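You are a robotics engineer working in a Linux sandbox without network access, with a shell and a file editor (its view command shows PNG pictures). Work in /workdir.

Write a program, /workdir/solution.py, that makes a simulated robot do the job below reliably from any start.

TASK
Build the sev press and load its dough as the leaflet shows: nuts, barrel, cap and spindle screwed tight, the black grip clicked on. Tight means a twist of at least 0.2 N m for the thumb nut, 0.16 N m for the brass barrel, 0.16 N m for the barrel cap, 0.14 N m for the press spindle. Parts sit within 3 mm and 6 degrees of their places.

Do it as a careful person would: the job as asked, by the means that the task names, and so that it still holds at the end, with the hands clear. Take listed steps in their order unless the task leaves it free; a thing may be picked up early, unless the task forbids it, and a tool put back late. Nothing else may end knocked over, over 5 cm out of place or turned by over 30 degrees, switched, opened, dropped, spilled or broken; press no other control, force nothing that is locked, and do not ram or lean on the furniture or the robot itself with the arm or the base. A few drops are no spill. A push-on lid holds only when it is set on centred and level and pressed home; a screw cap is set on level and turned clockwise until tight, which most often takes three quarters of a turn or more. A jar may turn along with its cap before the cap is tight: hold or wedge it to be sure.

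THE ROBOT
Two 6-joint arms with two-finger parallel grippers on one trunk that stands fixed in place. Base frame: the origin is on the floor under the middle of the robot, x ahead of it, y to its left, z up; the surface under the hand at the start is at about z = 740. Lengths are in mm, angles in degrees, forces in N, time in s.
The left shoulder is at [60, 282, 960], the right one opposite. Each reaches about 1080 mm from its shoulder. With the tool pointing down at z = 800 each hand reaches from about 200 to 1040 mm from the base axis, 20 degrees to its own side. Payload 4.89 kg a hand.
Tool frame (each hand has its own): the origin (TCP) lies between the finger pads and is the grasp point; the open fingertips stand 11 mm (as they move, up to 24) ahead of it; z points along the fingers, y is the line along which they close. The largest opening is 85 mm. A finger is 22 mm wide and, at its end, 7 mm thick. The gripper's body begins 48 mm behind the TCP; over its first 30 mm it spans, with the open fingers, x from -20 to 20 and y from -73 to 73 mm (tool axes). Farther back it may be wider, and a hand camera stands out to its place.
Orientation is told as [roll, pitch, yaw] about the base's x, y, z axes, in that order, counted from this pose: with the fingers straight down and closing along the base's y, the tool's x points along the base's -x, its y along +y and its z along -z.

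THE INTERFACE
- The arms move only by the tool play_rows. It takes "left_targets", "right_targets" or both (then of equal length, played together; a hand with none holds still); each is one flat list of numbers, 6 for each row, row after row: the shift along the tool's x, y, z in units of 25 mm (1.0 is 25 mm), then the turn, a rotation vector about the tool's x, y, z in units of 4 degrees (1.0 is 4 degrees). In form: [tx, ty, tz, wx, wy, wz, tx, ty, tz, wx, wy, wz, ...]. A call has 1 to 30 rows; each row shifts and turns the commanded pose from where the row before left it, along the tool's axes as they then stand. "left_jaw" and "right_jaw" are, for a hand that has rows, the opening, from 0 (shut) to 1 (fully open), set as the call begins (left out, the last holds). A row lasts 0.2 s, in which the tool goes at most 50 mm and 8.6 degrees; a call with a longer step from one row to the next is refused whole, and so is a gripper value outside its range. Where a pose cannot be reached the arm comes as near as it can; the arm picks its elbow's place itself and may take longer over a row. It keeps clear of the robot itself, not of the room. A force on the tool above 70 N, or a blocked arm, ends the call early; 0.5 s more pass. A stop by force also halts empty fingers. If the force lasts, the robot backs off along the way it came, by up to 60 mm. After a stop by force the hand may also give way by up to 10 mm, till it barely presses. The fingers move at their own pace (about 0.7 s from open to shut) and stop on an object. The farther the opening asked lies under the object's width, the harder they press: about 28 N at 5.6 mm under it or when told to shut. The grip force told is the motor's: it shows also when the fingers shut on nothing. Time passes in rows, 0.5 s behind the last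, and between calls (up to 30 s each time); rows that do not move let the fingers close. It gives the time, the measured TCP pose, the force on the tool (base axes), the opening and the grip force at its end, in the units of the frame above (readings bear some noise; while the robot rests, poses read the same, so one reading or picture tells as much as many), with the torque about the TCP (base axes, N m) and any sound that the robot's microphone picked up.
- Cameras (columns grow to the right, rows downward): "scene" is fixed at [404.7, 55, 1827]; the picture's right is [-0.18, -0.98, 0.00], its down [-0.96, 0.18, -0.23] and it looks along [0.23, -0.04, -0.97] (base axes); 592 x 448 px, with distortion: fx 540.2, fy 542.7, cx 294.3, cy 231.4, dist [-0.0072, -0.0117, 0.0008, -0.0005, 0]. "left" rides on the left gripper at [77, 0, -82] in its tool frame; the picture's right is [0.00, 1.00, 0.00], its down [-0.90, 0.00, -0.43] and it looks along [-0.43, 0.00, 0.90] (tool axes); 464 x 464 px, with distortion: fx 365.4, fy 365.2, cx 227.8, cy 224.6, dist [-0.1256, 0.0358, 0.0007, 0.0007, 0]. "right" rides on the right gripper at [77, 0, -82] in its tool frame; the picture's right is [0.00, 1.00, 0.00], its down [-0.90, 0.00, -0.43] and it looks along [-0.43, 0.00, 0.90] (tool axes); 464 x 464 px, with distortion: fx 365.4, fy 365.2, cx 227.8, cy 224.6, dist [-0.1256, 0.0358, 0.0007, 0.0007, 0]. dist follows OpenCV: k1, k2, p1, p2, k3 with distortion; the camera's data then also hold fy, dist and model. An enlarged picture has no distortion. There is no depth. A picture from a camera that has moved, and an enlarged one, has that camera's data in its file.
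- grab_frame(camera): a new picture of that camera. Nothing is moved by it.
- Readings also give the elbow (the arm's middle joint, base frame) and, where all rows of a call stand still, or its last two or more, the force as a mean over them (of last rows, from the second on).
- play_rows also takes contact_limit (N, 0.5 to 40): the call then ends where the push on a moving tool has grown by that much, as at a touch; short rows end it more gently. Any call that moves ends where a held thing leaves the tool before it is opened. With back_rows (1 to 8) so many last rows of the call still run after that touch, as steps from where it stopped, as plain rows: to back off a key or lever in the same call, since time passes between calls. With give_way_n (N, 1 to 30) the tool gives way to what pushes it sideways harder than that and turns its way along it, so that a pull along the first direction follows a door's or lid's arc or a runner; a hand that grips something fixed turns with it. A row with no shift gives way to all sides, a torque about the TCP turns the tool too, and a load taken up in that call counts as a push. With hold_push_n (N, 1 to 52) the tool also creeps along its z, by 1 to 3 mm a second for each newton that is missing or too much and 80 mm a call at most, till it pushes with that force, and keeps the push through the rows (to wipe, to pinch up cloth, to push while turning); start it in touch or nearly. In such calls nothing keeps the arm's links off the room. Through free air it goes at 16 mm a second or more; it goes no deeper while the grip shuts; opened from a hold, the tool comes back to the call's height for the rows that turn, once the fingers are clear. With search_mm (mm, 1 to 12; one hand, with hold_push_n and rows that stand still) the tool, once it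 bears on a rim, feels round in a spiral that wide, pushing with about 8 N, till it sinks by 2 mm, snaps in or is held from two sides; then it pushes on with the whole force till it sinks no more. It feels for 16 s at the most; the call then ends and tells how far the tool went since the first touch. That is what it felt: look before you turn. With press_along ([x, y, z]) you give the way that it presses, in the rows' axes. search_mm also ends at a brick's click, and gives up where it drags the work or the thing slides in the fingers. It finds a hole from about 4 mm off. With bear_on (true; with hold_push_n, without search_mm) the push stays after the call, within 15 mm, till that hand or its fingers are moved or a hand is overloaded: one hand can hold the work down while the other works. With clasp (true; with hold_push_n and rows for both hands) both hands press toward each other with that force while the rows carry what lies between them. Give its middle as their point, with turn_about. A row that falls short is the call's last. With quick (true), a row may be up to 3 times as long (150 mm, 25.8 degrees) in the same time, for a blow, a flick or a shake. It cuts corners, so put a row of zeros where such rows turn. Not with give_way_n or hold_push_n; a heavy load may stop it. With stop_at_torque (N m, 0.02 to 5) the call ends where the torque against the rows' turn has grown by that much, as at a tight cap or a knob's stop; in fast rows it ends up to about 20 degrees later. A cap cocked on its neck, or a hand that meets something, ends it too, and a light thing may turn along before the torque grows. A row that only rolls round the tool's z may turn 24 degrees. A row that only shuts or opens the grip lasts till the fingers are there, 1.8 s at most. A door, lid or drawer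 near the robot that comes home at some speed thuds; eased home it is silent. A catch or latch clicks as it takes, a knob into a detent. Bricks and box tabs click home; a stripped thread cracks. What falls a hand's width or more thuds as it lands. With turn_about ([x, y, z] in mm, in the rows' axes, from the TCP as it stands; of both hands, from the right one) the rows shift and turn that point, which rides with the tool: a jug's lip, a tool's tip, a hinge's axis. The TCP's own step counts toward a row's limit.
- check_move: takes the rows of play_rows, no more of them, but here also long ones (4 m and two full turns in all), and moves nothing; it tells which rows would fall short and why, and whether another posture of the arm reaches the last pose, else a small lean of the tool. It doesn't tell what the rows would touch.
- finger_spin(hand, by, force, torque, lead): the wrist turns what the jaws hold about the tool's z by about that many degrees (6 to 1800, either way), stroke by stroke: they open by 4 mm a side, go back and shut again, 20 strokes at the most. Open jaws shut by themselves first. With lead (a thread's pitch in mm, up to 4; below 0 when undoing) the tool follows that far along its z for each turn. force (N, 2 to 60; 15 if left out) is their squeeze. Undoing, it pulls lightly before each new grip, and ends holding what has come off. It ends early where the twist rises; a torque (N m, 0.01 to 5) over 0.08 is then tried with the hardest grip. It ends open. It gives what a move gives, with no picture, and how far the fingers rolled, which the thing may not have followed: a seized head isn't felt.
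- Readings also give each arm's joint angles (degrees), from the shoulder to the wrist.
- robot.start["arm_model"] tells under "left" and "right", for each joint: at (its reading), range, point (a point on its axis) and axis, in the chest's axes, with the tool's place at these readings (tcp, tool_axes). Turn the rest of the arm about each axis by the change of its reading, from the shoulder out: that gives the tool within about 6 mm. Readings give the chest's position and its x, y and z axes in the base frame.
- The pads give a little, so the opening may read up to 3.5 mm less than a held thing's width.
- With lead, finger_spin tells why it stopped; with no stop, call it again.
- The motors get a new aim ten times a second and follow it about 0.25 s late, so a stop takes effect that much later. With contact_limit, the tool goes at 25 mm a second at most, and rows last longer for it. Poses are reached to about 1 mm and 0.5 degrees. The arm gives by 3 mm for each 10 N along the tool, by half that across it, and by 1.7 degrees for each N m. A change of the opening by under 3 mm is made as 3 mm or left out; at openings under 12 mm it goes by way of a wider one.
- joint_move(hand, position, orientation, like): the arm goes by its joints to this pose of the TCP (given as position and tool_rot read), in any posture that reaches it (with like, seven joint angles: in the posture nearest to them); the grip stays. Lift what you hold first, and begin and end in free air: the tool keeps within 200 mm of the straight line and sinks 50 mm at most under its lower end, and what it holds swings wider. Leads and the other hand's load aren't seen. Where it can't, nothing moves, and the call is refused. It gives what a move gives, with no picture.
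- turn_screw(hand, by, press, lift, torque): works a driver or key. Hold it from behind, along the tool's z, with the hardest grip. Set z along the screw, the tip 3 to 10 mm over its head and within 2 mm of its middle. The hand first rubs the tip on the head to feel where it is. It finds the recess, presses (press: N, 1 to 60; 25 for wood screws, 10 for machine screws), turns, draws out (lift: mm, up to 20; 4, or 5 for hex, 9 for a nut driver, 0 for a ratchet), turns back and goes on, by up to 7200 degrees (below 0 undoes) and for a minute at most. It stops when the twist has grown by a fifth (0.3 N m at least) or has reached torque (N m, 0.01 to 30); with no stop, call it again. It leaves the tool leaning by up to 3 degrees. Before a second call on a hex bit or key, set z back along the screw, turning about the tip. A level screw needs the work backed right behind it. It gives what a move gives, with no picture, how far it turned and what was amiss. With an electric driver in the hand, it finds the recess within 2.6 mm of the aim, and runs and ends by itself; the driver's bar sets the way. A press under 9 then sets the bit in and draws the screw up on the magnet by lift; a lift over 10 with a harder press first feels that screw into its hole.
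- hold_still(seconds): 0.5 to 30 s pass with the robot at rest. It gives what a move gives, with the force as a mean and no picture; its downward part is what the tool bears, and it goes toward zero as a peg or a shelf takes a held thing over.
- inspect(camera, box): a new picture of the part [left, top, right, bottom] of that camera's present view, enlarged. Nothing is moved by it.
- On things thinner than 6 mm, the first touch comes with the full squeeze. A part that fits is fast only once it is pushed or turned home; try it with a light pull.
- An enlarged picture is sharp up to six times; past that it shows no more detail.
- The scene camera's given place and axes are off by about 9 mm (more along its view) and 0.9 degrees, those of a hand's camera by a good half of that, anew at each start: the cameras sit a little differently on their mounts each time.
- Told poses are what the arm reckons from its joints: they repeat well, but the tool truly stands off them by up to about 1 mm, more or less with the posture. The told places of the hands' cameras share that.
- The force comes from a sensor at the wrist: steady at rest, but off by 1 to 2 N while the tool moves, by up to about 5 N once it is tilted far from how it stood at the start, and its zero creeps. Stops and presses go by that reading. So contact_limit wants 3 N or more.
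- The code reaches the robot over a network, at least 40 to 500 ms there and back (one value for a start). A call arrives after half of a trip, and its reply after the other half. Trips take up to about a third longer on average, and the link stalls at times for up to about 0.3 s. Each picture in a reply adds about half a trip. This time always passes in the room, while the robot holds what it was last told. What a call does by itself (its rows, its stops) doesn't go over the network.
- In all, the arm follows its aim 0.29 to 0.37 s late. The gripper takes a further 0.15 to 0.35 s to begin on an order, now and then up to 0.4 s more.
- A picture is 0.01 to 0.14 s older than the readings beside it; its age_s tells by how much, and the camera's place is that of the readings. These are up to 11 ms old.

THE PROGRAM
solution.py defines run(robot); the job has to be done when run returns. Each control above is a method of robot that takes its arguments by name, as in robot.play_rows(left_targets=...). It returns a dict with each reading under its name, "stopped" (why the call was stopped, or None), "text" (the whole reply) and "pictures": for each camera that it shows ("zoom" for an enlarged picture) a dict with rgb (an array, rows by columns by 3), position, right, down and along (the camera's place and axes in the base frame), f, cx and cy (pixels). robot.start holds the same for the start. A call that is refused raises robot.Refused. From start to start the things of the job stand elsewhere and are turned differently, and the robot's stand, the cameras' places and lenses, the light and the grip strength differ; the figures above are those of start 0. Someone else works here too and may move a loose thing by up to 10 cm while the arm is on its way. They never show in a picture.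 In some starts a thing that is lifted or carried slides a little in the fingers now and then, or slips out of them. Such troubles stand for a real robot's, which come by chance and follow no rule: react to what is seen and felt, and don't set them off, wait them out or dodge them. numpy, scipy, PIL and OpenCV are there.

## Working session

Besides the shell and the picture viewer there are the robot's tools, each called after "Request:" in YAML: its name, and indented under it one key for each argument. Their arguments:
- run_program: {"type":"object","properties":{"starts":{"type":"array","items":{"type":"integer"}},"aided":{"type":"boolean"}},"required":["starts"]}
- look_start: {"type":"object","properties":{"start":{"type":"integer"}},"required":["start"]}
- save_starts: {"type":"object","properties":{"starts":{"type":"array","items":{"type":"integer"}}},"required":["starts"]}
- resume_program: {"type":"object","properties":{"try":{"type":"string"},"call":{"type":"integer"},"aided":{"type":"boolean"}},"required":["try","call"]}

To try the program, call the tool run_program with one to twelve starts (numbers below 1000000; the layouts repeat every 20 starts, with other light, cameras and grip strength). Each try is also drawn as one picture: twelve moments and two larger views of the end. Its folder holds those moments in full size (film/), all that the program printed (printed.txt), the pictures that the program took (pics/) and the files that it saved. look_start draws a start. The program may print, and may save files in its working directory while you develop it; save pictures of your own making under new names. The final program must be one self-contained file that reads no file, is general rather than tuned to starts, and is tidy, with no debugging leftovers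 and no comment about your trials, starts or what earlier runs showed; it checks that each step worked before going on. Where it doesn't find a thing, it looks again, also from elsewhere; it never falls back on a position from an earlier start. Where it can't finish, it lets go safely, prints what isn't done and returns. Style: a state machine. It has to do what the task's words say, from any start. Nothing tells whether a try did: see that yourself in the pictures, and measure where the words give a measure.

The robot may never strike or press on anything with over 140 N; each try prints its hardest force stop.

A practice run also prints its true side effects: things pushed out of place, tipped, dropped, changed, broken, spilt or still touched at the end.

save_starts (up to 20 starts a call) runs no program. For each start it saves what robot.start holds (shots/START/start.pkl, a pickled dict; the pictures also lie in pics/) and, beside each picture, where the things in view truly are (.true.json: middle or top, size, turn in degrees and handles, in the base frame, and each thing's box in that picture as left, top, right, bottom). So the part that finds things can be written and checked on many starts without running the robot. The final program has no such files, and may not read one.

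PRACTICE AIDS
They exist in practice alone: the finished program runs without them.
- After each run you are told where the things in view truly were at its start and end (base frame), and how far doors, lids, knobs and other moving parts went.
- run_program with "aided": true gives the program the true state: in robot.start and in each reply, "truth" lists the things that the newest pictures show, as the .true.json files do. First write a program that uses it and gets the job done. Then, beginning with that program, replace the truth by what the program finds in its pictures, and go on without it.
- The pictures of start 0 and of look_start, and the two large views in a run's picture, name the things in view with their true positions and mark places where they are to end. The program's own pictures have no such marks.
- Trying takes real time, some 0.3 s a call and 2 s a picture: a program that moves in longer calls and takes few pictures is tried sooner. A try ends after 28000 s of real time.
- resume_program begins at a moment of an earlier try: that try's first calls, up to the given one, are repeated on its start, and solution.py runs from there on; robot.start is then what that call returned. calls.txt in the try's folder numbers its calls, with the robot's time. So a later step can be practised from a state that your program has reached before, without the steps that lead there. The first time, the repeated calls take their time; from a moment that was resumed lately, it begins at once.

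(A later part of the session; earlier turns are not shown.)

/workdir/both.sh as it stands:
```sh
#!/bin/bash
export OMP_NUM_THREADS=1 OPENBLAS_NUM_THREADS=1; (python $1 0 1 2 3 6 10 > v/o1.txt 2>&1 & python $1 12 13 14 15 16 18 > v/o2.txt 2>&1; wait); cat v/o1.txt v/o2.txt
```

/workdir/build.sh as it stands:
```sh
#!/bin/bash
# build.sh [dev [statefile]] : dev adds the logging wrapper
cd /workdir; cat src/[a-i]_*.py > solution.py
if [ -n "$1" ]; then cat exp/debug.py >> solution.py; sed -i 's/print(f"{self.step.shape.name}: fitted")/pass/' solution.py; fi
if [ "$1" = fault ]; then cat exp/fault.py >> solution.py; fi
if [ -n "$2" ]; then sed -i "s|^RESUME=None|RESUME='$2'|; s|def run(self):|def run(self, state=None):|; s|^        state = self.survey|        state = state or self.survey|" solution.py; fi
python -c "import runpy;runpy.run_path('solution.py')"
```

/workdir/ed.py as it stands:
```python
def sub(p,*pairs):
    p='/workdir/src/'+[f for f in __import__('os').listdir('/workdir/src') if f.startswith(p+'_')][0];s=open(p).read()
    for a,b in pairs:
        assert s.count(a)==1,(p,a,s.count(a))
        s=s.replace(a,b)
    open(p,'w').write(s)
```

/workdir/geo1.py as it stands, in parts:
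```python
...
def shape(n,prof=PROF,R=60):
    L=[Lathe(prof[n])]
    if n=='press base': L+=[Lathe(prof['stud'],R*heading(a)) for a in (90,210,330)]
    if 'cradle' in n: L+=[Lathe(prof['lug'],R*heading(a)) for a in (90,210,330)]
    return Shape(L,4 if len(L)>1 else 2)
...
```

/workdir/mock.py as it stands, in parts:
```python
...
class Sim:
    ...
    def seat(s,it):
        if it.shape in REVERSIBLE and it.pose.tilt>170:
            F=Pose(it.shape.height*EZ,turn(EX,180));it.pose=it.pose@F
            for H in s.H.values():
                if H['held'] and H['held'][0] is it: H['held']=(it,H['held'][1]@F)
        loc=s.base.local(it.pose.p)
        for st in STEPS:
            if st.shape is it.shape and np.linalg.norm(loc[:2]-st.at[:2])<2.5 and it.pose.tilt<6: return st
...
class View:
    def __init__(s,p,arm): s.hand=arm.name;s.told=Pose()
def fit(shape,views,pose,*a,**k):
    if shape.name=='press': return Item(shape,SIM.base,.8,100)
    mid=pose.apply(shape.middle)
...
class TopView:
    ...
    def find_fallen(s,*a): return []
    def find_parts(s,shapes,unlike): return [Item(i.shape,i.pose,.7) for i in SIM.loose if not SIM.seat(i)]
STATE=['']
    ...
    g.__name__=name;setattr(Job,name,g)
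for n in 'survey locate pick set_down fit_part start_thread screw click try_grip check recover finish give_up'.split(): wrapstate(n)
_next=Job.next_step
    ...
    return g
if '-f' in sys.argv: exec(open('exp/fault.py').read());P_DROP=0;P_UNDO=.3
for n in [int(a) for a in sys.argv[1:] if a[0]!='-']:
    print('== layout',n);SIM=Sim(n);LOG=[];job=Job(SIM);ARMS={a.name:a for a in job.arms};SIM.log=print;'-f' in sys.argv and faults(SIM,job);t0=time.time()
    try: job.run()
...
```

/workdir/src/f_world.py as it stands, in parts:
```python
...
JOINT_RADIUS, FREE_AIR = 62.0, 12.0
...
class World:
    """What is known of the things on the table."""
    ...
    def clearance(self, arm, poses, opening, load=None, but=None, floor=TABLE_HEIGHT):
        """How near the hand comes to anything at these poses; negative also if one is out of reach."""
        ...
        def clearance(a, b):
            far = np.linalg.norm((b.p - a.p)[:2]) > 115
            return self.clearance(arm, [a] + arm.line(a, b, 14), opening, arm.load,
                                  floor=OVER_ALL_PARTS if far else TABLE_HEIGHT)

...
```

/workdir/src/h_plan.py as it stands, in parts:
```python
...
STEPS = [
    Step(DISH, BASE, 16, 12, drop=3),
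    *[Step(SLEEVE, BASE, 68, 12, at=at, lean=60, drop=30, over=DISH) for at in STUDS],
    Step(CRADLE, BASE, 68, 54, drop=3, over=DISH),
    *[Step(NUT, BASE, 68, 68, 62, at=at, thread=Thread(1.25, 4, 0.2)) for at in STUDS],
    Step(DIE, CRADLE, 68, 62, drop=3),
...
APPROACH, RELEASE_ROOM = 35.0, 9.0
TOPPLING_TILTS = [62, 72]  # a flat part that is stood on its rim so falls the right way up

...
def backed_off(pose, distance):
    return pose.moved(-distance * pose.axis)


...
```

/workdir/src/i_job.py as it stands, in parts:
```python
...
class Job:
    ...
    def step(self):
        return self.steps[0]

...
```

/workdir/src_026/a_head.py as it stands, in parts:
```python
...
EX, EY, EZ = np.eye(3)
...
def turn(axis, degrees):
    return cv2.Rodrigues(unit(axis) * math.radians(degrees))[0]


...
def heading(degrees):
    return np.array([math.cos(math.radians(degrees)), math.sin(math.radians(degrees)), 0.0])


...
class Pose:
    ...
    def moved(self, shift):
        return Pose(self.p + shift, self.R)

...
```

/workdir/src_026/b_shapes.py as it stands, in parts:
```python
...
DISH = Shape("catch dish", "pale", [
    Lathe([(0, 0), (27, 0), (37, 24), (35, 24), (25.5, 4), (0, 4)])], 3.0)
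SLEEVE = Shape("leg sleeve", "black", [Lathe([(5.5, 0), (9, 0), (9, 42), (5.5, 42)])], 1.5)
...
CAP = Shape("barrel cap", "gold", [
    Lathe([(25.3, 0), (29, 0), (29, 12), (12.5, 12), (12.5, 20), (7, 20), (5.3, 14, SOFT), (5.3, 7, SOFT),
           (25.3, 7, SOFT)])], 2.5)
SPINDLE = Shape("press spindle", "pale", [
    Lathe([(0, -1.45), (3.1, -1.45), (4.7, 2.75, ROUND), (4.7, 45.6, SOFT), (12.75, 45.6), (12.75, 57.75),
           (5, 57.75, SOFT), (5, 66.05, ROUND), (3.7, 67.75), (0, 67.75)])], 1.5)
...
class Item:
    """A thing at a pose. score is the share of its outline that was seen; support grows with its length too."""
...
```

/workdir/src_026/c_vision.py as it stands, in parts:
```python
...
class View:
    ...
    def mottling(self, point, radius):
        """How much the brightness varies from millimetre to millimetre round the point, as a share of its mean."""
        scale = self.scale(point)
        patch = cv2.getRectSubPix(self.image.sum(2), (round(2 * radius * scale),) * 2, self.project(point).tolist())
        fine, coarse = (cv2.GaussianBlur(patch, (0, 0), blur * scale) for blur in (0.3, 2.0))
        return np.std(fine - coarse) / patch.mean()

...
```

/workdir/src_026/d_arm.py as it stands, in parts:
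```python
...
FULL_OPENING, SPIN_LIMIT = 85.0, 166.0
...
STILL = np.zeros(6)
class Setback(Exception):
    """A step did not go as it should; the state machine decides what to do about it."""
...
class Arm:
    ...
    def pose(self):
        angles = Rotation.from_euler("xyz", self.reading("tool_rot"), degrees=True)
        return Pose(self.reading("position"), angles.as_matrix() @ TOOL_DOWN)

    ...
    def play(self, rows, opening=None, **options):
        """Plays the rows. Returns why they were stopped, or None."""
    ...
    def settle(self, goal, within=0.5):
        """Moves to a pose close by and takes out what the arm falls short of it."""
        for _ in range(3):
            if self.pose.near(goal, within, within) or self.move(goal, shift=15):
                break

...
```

```bash
cd /workdir; python - <<'E'
s=open('mock.py').read()
s=s.replace("s.told=Pose()\n","s.told=Pose()\n    def mottling(s,*a): return 0\n",1).replace("check recover finish","check look_back recover finish")
s=s.replace("if '-f' in sys.argv: exec(","""if '-k' in sys.argv:
    _tv=World.travel
    def travel(self,arm,goal,opening=None):
        if arm.load and job.step.over and job.step not in DONE and (job.step.shape is not SLEEVE or job.step is STEPS[2]):
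            DONE.add(job.step);H=SIM.H[arm.name];it=H['held'][0];_tv(self,arm,goal,opening);H['held']=None;H['w']=0
            it.pose=Pose([480,SIM.base.p[1]+40,740]);u=[i for i in SIM.items if i.shape is job.step.over][0]
            if u.shape is DISH: u.pose=Pose(u.pose.p+11*heading(random.uniform(0,360))+2*EZ,turn(EX,7)@u.pose.R)
            else: u.pose=Pose([520,SIM.base.p[1]-90,740])
            arm.play([STILL]);raise Setback('injected')
        return _tv(self,arm,goal,opening)
    World.travel=travel;DONE=set();import random
if '-f' in sys.argv: exec(""").replace("print('== layout',n);","print('== layout',n);DONE=set();")
s=s.replace("def find_parts(s,shapes,unlike): return [Item(i.shape,i.pose,.7) for i in SIM.loose if not SIM.seat(i)]","def find_parts(s,shapes,unlike): return [Item(i.shape,i.pose,.7) for i in SIM.loose if not SIM.seat(i) and i.shape in shapes]")
open('mock.py','w').write(s)
E
./both.sh mock.py | grep "==\|!!\|Not done\|built\|Trace\|Error\|: [a-z]* [a-z]* [a-z]* [a-z]* [a-z]*$" | grep -v " t[0-9]*:" | cut -c1-120 | tr '\n' ';'; echo; ./both.sh "mock.py -k" > v/o3.txt; grep -c "built and" v/o3.txt; grep "==\|!!\|Not done\|look_back\|Error" v/o3.txt | cut -c1-210 | head -24; grep -A9 "layout 1$" v/o3.txt | cut -c1-220
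```

```text
== layout 0;The press is built and loaded.;== layout 1;      !! press spindle in board [849.  -8. 779.] pick;The press is built and loaded.;== layout 2;      !! press spindle in spindle holder [719. -45. 820.] pick;The press is built and loaded.;== layout 3;The press is built and loaded.;== layout 6;The press is built and loaded.;== layout 10;The press is built and loaded.;== layout 12;      !! press spindle in spindle holder [719. -95. 820.] pick;The press is built and loaded.;== layout 13;      !! press spindle in board [ 726. -176.  776.] pick;The press is built and loaded.;== layout 14;The press is built and loaded.;== layout 15;The press is built and loaded.;== layout 16;The press is built and loaded.;== layout 18;The press is built and loaded.;
12
== layout 0
   catch dish t198: locate pick/l fit_part recover survey locate look_back check locate [tilt7 tool7 lean0 w74 h18 open85] pick/l fit_part check
   catch dish t380: locate [tilt10 tool10 lean0 w68 h5 open82] pick/l fit_part recover survey locate look_back check locate [tilt7 tool7 lean0 w74 h18 open85] pick/l set_down locate pick/r fit_part check
   steel die t870: locate pick/r fit_part recover survey locate look_back check locate recover survey locate pick/r fit_part check
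== layout 1
      !! catch dish in press base [742. 139. 785.] pick
   catch dish t192: locate pick/l fit_part recover survey locate look_back check locate [tilt7 tool7 lean0 w74 h18 open85] pick/l fit_part check
   catch dish t373: locate pick/l fit_part recover survey locate look_back check locate [tilt7 tool7 lean0 w74 h18 open85] pick/l set_down locate pick/r fit_part check
   steel die t863: locate [tilt16 tool9 lean10 w49.4 h48 open63] pick/r set_down recover survey locate look_back check locate recover survey locate pick/r fit_part check
      !! press spindle in board [849.  -8. 779.] pick
== layout 2
      !! catch dish in press base [636. 138. 785.] pick
   catch dish t197: locate pick/l fit_part recover survey locate look_back check locate [tilt7 tool7 lean0 w74 h18 open85] pick/l fit_part check
   catch dish t374: locate [tilt9 tool9 lean0 w68 h5 open82] pick/l fit_part recover survey locate look_back check locate [tilt7 tool7 lean0 w74 h18 open85] pick/l set_down locate pick/r fit_part check
   steel die t837: locate pick/r fit_part recover survey locate look_back check locate recover survey locate pick/r fit_part check
      !! press spindle in spindle holder [719. -45. 820.] pick
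== layout 3
   catch dish t226: locate pick/l fit_part recover survey locate look_back check locate [tilt7 tool7 lean0 w74 h18 open85] pick/l set_down locate pick/r fit_part check
      !! catch dish in press base [677. 154. 780.] pick
   catch dish t408: locate [tilt7 tool7 lean0 w68 h5 open82] pick/l fit_part recover survey locate look_back check locate [tilt7 tool7 lean0 w74 h18 open85] pick/l set_down locate pick/r fit_part check
   steel die t873: locate pick/r fit_part recover survey locate look_back check locate recover survey locate pick/r fit_part check
== layout 6
   catch dish t228: locate pick/l fit_part recover survey locate look_back check locate [tilt7 tool7 lean0 w74 h18 open85] pick/l set_down locate pick/r fit_part check
   catch dish t415: locate pick/l fit_part recover survey locate look_back check locate [tilt7 tool4 lean10 w74 h18 open85] pick/l set_down locate pick/r fit_part check
== layout 1
   catch dish t77: survey locate pick/l fit_part check
leg sleeve: injected
      !! catch dish in press base [742. 139. 785.] pick
   catch dish t192: locate pick/l fit_part recover survey locate look_back check locate [tilt7 tool7 lean0 w74 h18 open85] pick/l fit_part check
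cradle: injected
   catch dish t373: locate pick/l fit_part recover survey locate look_back check locate [tilt7 tool7 lean0 w74 h18 open85] pick/l set_down locate pick/r fit_part check
   thumb nut t711: locate [tilt90 tool50 lean40 w25.8 h9.5 open40] pick/l set_down locate pick/r fit_part start_thread screw check
brass barrel: injected
steel die: it is not where it was seen
```

```bash
cd /workdir; ./both.sh "mock.py -i" > v/o3.txt; grep -c "built and" v/o3.txt; grep "==\|!!\|Not done\|Error\|no way\|no free" v/o3.txt | cut -c1-110 | tr '\n' ';' | cut -c1-2500; echo; grep topple v/o3.txt | sed 's/ lift.*//' | sort | uniq -c
```

```text
11
== layout 0;      !! dropped steel die -7.9;      !! right hand in board -1 [577.  11. 777.] set_down;      !! dropped barrel cap -4.6;      !! dropped black hand grip -4.6;== layout 1;Not done: cradle, thumb nut, thumb nut, thumb nut, steel die, brass barrel, dough roll, white piston, barrel c;== layout 2;      !! steel die in board [479. -24. 766.] pick;      !! dropped steel die -4.4;      !! dropped barrel cap -4.6;      !! press spindle in spindle holder [719. -45. 820.] pick;      !! dropped black hand grip -4.4;== layout 3;      !! cradle in board [495. 328. 762.] pick;      !! steel die in board [533. -26. 767.] pick;      !! dropped steel die -6.6;      !! dropped barrel cap -4.6;      !! dropped black hand grip -5.2;== layout 6;      !! dropped steel die -7.8;      !! dropped barrel cap -4.5;      !! dropped black hand grip -4.3;== layout 10;      !! dropped steel die -7.8;      !! dropped barrel cap -4.5;      !! dropped black hand grip -4.4;== layout 12;      !! steel die in board [ 479. -108.  766.] pick;      !! dropped steel die -4.4;      !! dropped barrel cap -4.6;      !! press spindle in spindle holder [719. -95. 820.]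 pick;      !! dropped black hand grip -4.2;== layout 13;      !! cradle in board [495. 329. 762.] pick;      !! dropped steel die -7.7;      !! dropped barrel cap -4.6;      !! press spindle in board [ 726. -176.  776.] pick;      !! black hand grip in board [ 530. -342.  765.] pick;      !! dropped black hand grip -4.6;== layout 14;      !! left hand in leg sleeve -2 [693. 173. 796.] pick;      !! steel die in board [ 479. -172.  765.] pick;      !! dropped steel die -4.8;      !! brass barrel in board [ 767. -330.  777.] pick;      !! right hand in brass barrel -1 [ 777. -362.  799.] pick;      !! dropped barrel cap -4.6;      !! dropped black hand grip -4.2;== layout 15;      !! cradle in board [496. 326. 762.] pick;      !! dropped steel die -8.6;      !! right hand in press spindle -3 [536.  72. 780.] set_down;      !! right hand in press spindle -6 [542.  62. 784.] set_down;      !! right hand in press spindle -8 [547.  53. 789.] set_down;      !! dropped barrel cap -4.6;      !! right hand in press spindle -7 [540.  65. 781.] set_down;      !! right hand in press spindle -9 [545.  56. 786.] set_down;      !! dropped black hand grip -4.6;      !! right hand in board -1 [532.  60. 777.] set_down;== layout 16;      !! dropped steel die -7.7;      !! dropped barrel cap -4.7;      !! dropped black hand grip -5.0;== layou

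     11       topple barrel cap from 62
      1       topple black hand grip from 62
     10       topple black hand grip from 72
     12       topple catch dish from 72
      8       topple cradle from 62
      3       topple cradle from 72
      6       topple steel die from 62
      5       topple steel die from 72
```

```bash
cd /workdir; grep -A12 "layout 1$" v/o3.txt | cut -c1-200; python - <<'E'
from ed import sub
sub('h',
('''        leaving = [tool.moved(40 * EZ), backed_off(tool, APPROACH + 10).moved(40 * EZ)]
        free = lift is not None and world.clearance(arm, leaving, FULL_OPENING) > FREE_AIR
        return lift if free else np.inf
''','''        if lift is None:
            return np.inf
        withdrawn = backed_off(tool.moved(lift * EZ), APPROACH)
        free = world.clearance(arm, [tool.moved(40 * EZ), withdrawn.moved(40 * EZ)], FULL_OPENING) > FREE_AIR
        return lift if free and world.clearance(arm, [withdrawn], FULL_OPENING) > 3 else np.inf
'''))
E
./both.sh "mock.py -i" > v/o3.txt; grep -c "built and" v/o3.txt; grep "==\|hand in\|Not done\|Error\|no way\|no free" v/o3.txt | cut -c1-110 | uniq | tr '\n' ';' | cut -c1-2500
```

```text
== layout 1
      topple catch dish from 72 lift 0.6
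   catch dish t131: survey locate [tilt180 tool40 lean140 w74 h18 open85] pick/l set_down survey locate pick/r fit_part check
cradle: the fingers did not close on it
cradle: the fingers did not close on it
cradle: the fingers did not close on it
cradle: the fingers did not close on it
cradle: the fingers did not close on it
cradle: the fingers did not close on it
cradle: the fingers did not close on it
cradle: the fingers did not close on it
cradle: the fingers did not close on it
cradle: the fingers did not close on it
11
== layout 0;      !! right hand in board -1 [577.  11. 777.] set_down;== layout 1;Not done: cradle, thumb nut, thumb nut, thumb nut, steel die, brass barrel, dough roll, white piston, barrel c;== layout 2;== layout 3;== layout 6;== layout 10;== layout 12;== layout 13;== layout 14;      !! left hand in leg sleeve -2 [693. 173. 796.] pick;      !! right hand in brass barrel -1 [ 777. -362.  799.] pick;== layout 15;      !! right hand in board -1 [532.  60. 777.] set_down;== layout 16;== layout 18;
```

```bash
cd /workdir; python mock.py -i 1 2>&1 | tail -2 | cut -c1-300; sed -i 's/TOPPLING_TILTS = \[62, 72\]/TOPPLING_TILTS = [72]/' src/h_plan.py;  python mock.py -i 1 2>&1 | grep "cradle\|built" | head -4| cut -c1-200; sed -i 's/TOPPLING_TILTS = \[72\]/TOPPLING_TILTS = [62, 72]/' src/h_plan.py
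```

```text
Not done: cradle, thumb nut, thumb nut, thumb nut, steel die, brass barrel, dough roll, white piston, barrel cap, press spindle, black hand grip
   locate [tilt180 tool50 lean130 w68 h5 open82] pick/l recover survey locate [tilt180 tool50 lean130 w68 h5 open82] pick/l recover survey locate [tilt180 tool50 lean130 w68 h5 open82] pick/l recover survey locate [tilt180 tool50 lean130 w68 h5 open82] pick/l recover survey locate [tilt180 tool50 le
      topple cradle from 72 lift 0.5
   cradle t305: locate [tilt180 tool40 lean140 w68 h5 open82] pick/l set_down survey locate pick/l fit_part check
The press is built and loaded.
```

```bash
cd /workdir; python - <<'E'
from ed import sub
sub('h',
('TOPPLING_TILTS = [62, 72]  # a flat part that is stood on its rim so falls the right way up\n',''),
('''    """The tilts at which a part may be set down, the more useful first."""
    return [79] if shape is SPINDLE else [0, 90] if shape.can_lie else [0] + TOPPLING_TILTS
''','''    """The tilts at which a part may be set down, the more useful first. A flat part that is stood on its rim
    falls the right way up; the cap is top-heavy, and has to lean farther for that."""
    if shape is SPINDLE:
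        return [79]
    return [0, 90 if shape.can_lie else 62 if shape is CAP else 72]
'''))
sub('d',('self.missed = []  # poses that the arm did not get to','self.missed = []  # poses that the arm did not get to, or where a grasp came to nothing'))
sub('i',
('''        if left > 2.5:
            raise Setback("the fingers met something on the way down")
        arm.settle(backed_off(tool, left''','''        if left > 2.5:
            arm.missed.append(tool)
            raise Setback("the fingers met something on the way down")
        arm.settle(backed_off(tool, left'''),
('''            arm.load = None
            raise Setback("the fingers did not close on it")''','''            arm.load = None
            arm.missed.append(tool)
            raise Setback("the fingers did not close on it")'''))
E
./both.sh "mock.py -i" > v/o3.txt; grep -c "built and" v/o3.txt; grep "==\|hand in\|Not done\|Error\|no way\|no free" v/o3.txt | cut -c1-110 | uniq | tr '\n' ';' | cut -c1-1500; echo; grep topple v/o3.txt | sed 's/ lift.*//' | sort | uniq -c; ./both.sh "mock.py -f" > v/o3.txt; grep -c "built and" v/o3.txt;  grep "Not done\|Error" v/o3.txt | cut -c1-150; grep -c "FAULT undo" v/o3.txt
```

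```text
12
== layout 0;== layout 1;== layout 2;== layout 3;== layout 6;      !! left hand in cradle -3 [487. 140. 789.] set_down;== layout 10;== layout 12;== layout 13;== layout 14;      !! left hand in leg sleeve -2 [693. 173. 796.] pick;      !! right hand in brass barrel -1 [ 777. -362.  799.] pick;== layout 15;      !! right hand in board -1 [532.  60. 777.] set_down;== layout 16;      !! left hand in cradle -3 [460. 133. 789.] set_down;== layout 18;      !! left hand in cradle -3 [420.  93. 789.] set_down;

     12       topple barrel cap from 62
     12       topple black hand grip from 72
     12       topple catch dish from 72
     12       topple cradle from 72
     12       topple steel die from 72
2
Not done: catch dish, leg sleeve, leg sleeve, leg sleeve, cradle, thumb nut, thumb nut, thumb nut, steel die, brass barrel, dough roll, white piston, 
Not done: catch dish, leg sleeve, leg sleeve, leg sleeve, cradle, thumb nut, thumb nut, thumb nut, steel die, brass barrel, dough roll, white piston, 
Not done: catch dish, leg sleeve, leg sleeve, leg sleeve, cradle, thumb nut, thumb nut, thumb nut, steel die, brass barrel, dough roll, white piston, 
Not done: catch dish, leg sleeve, leg sleeve, leg sleeve, cradle, thumb nut, thumb nut, thumb nut, steel die, brass barrel, dough roll, white piston, 
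Not done: catch dish, leg sleeve, leg sleeve, leg sleeve, cradle, thumb nut, thumb nut, thumb nut, steel die, brass barrel, dough roll, white piston, 
Not done: catch dish, leg sleeve, leg sleeve, leg sleeve, cradle, thumb nut, thumb nut, thumb nut, steel die, brass barrel, dough roll, white piston, 
Not done: catch dish, leg sleeve, leg sleeve, leg sleeve, cradle, thumb nut, thumb nut, thumb nut, steel die, brass barrel, dough roll, white piston, 
Not done: catch dish, leg sleeve, leg sleeve, leg sleeve, cradle, thumb nut, thumb nut, thumb nut, steel die, brass barrel, dough roll, white piston, 
Not done: catch dish, leg sleeve, leg sleeve, leg sleeve, cradle, thumb nut, thumb nut, thumb nut, steel die, brass barrel, dough roll, white piston, 
Not done: catch dish, leg sleeve, leg sleeve, leg sleeve, cradle, thumb nut, thumb nut, thumb nut, steel die, brass barrel, dough roll, white piston, 
5
```

```bash
cd /workdir; export OMP_NUM_THREADS=1; for p in "1 12" "2 14" "6 18"; do for n in $p; do python mock.py -f $n > v/f$n.txt 2>&1 & done; wait; done; grep -c "built and" v/f{1,12,2,14,6,18}.txt | tr '\n' ' '; rm -rf src_027; cp -r src src_027; ./build.sh fault; awk 'length>120' src/*.py
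```

```text
v/f1.txt:1 v/f12.txt:1 v/f2.txt:1 v/f14.txt:1 v/f6.txt:1 v/f18.txt:1 
```

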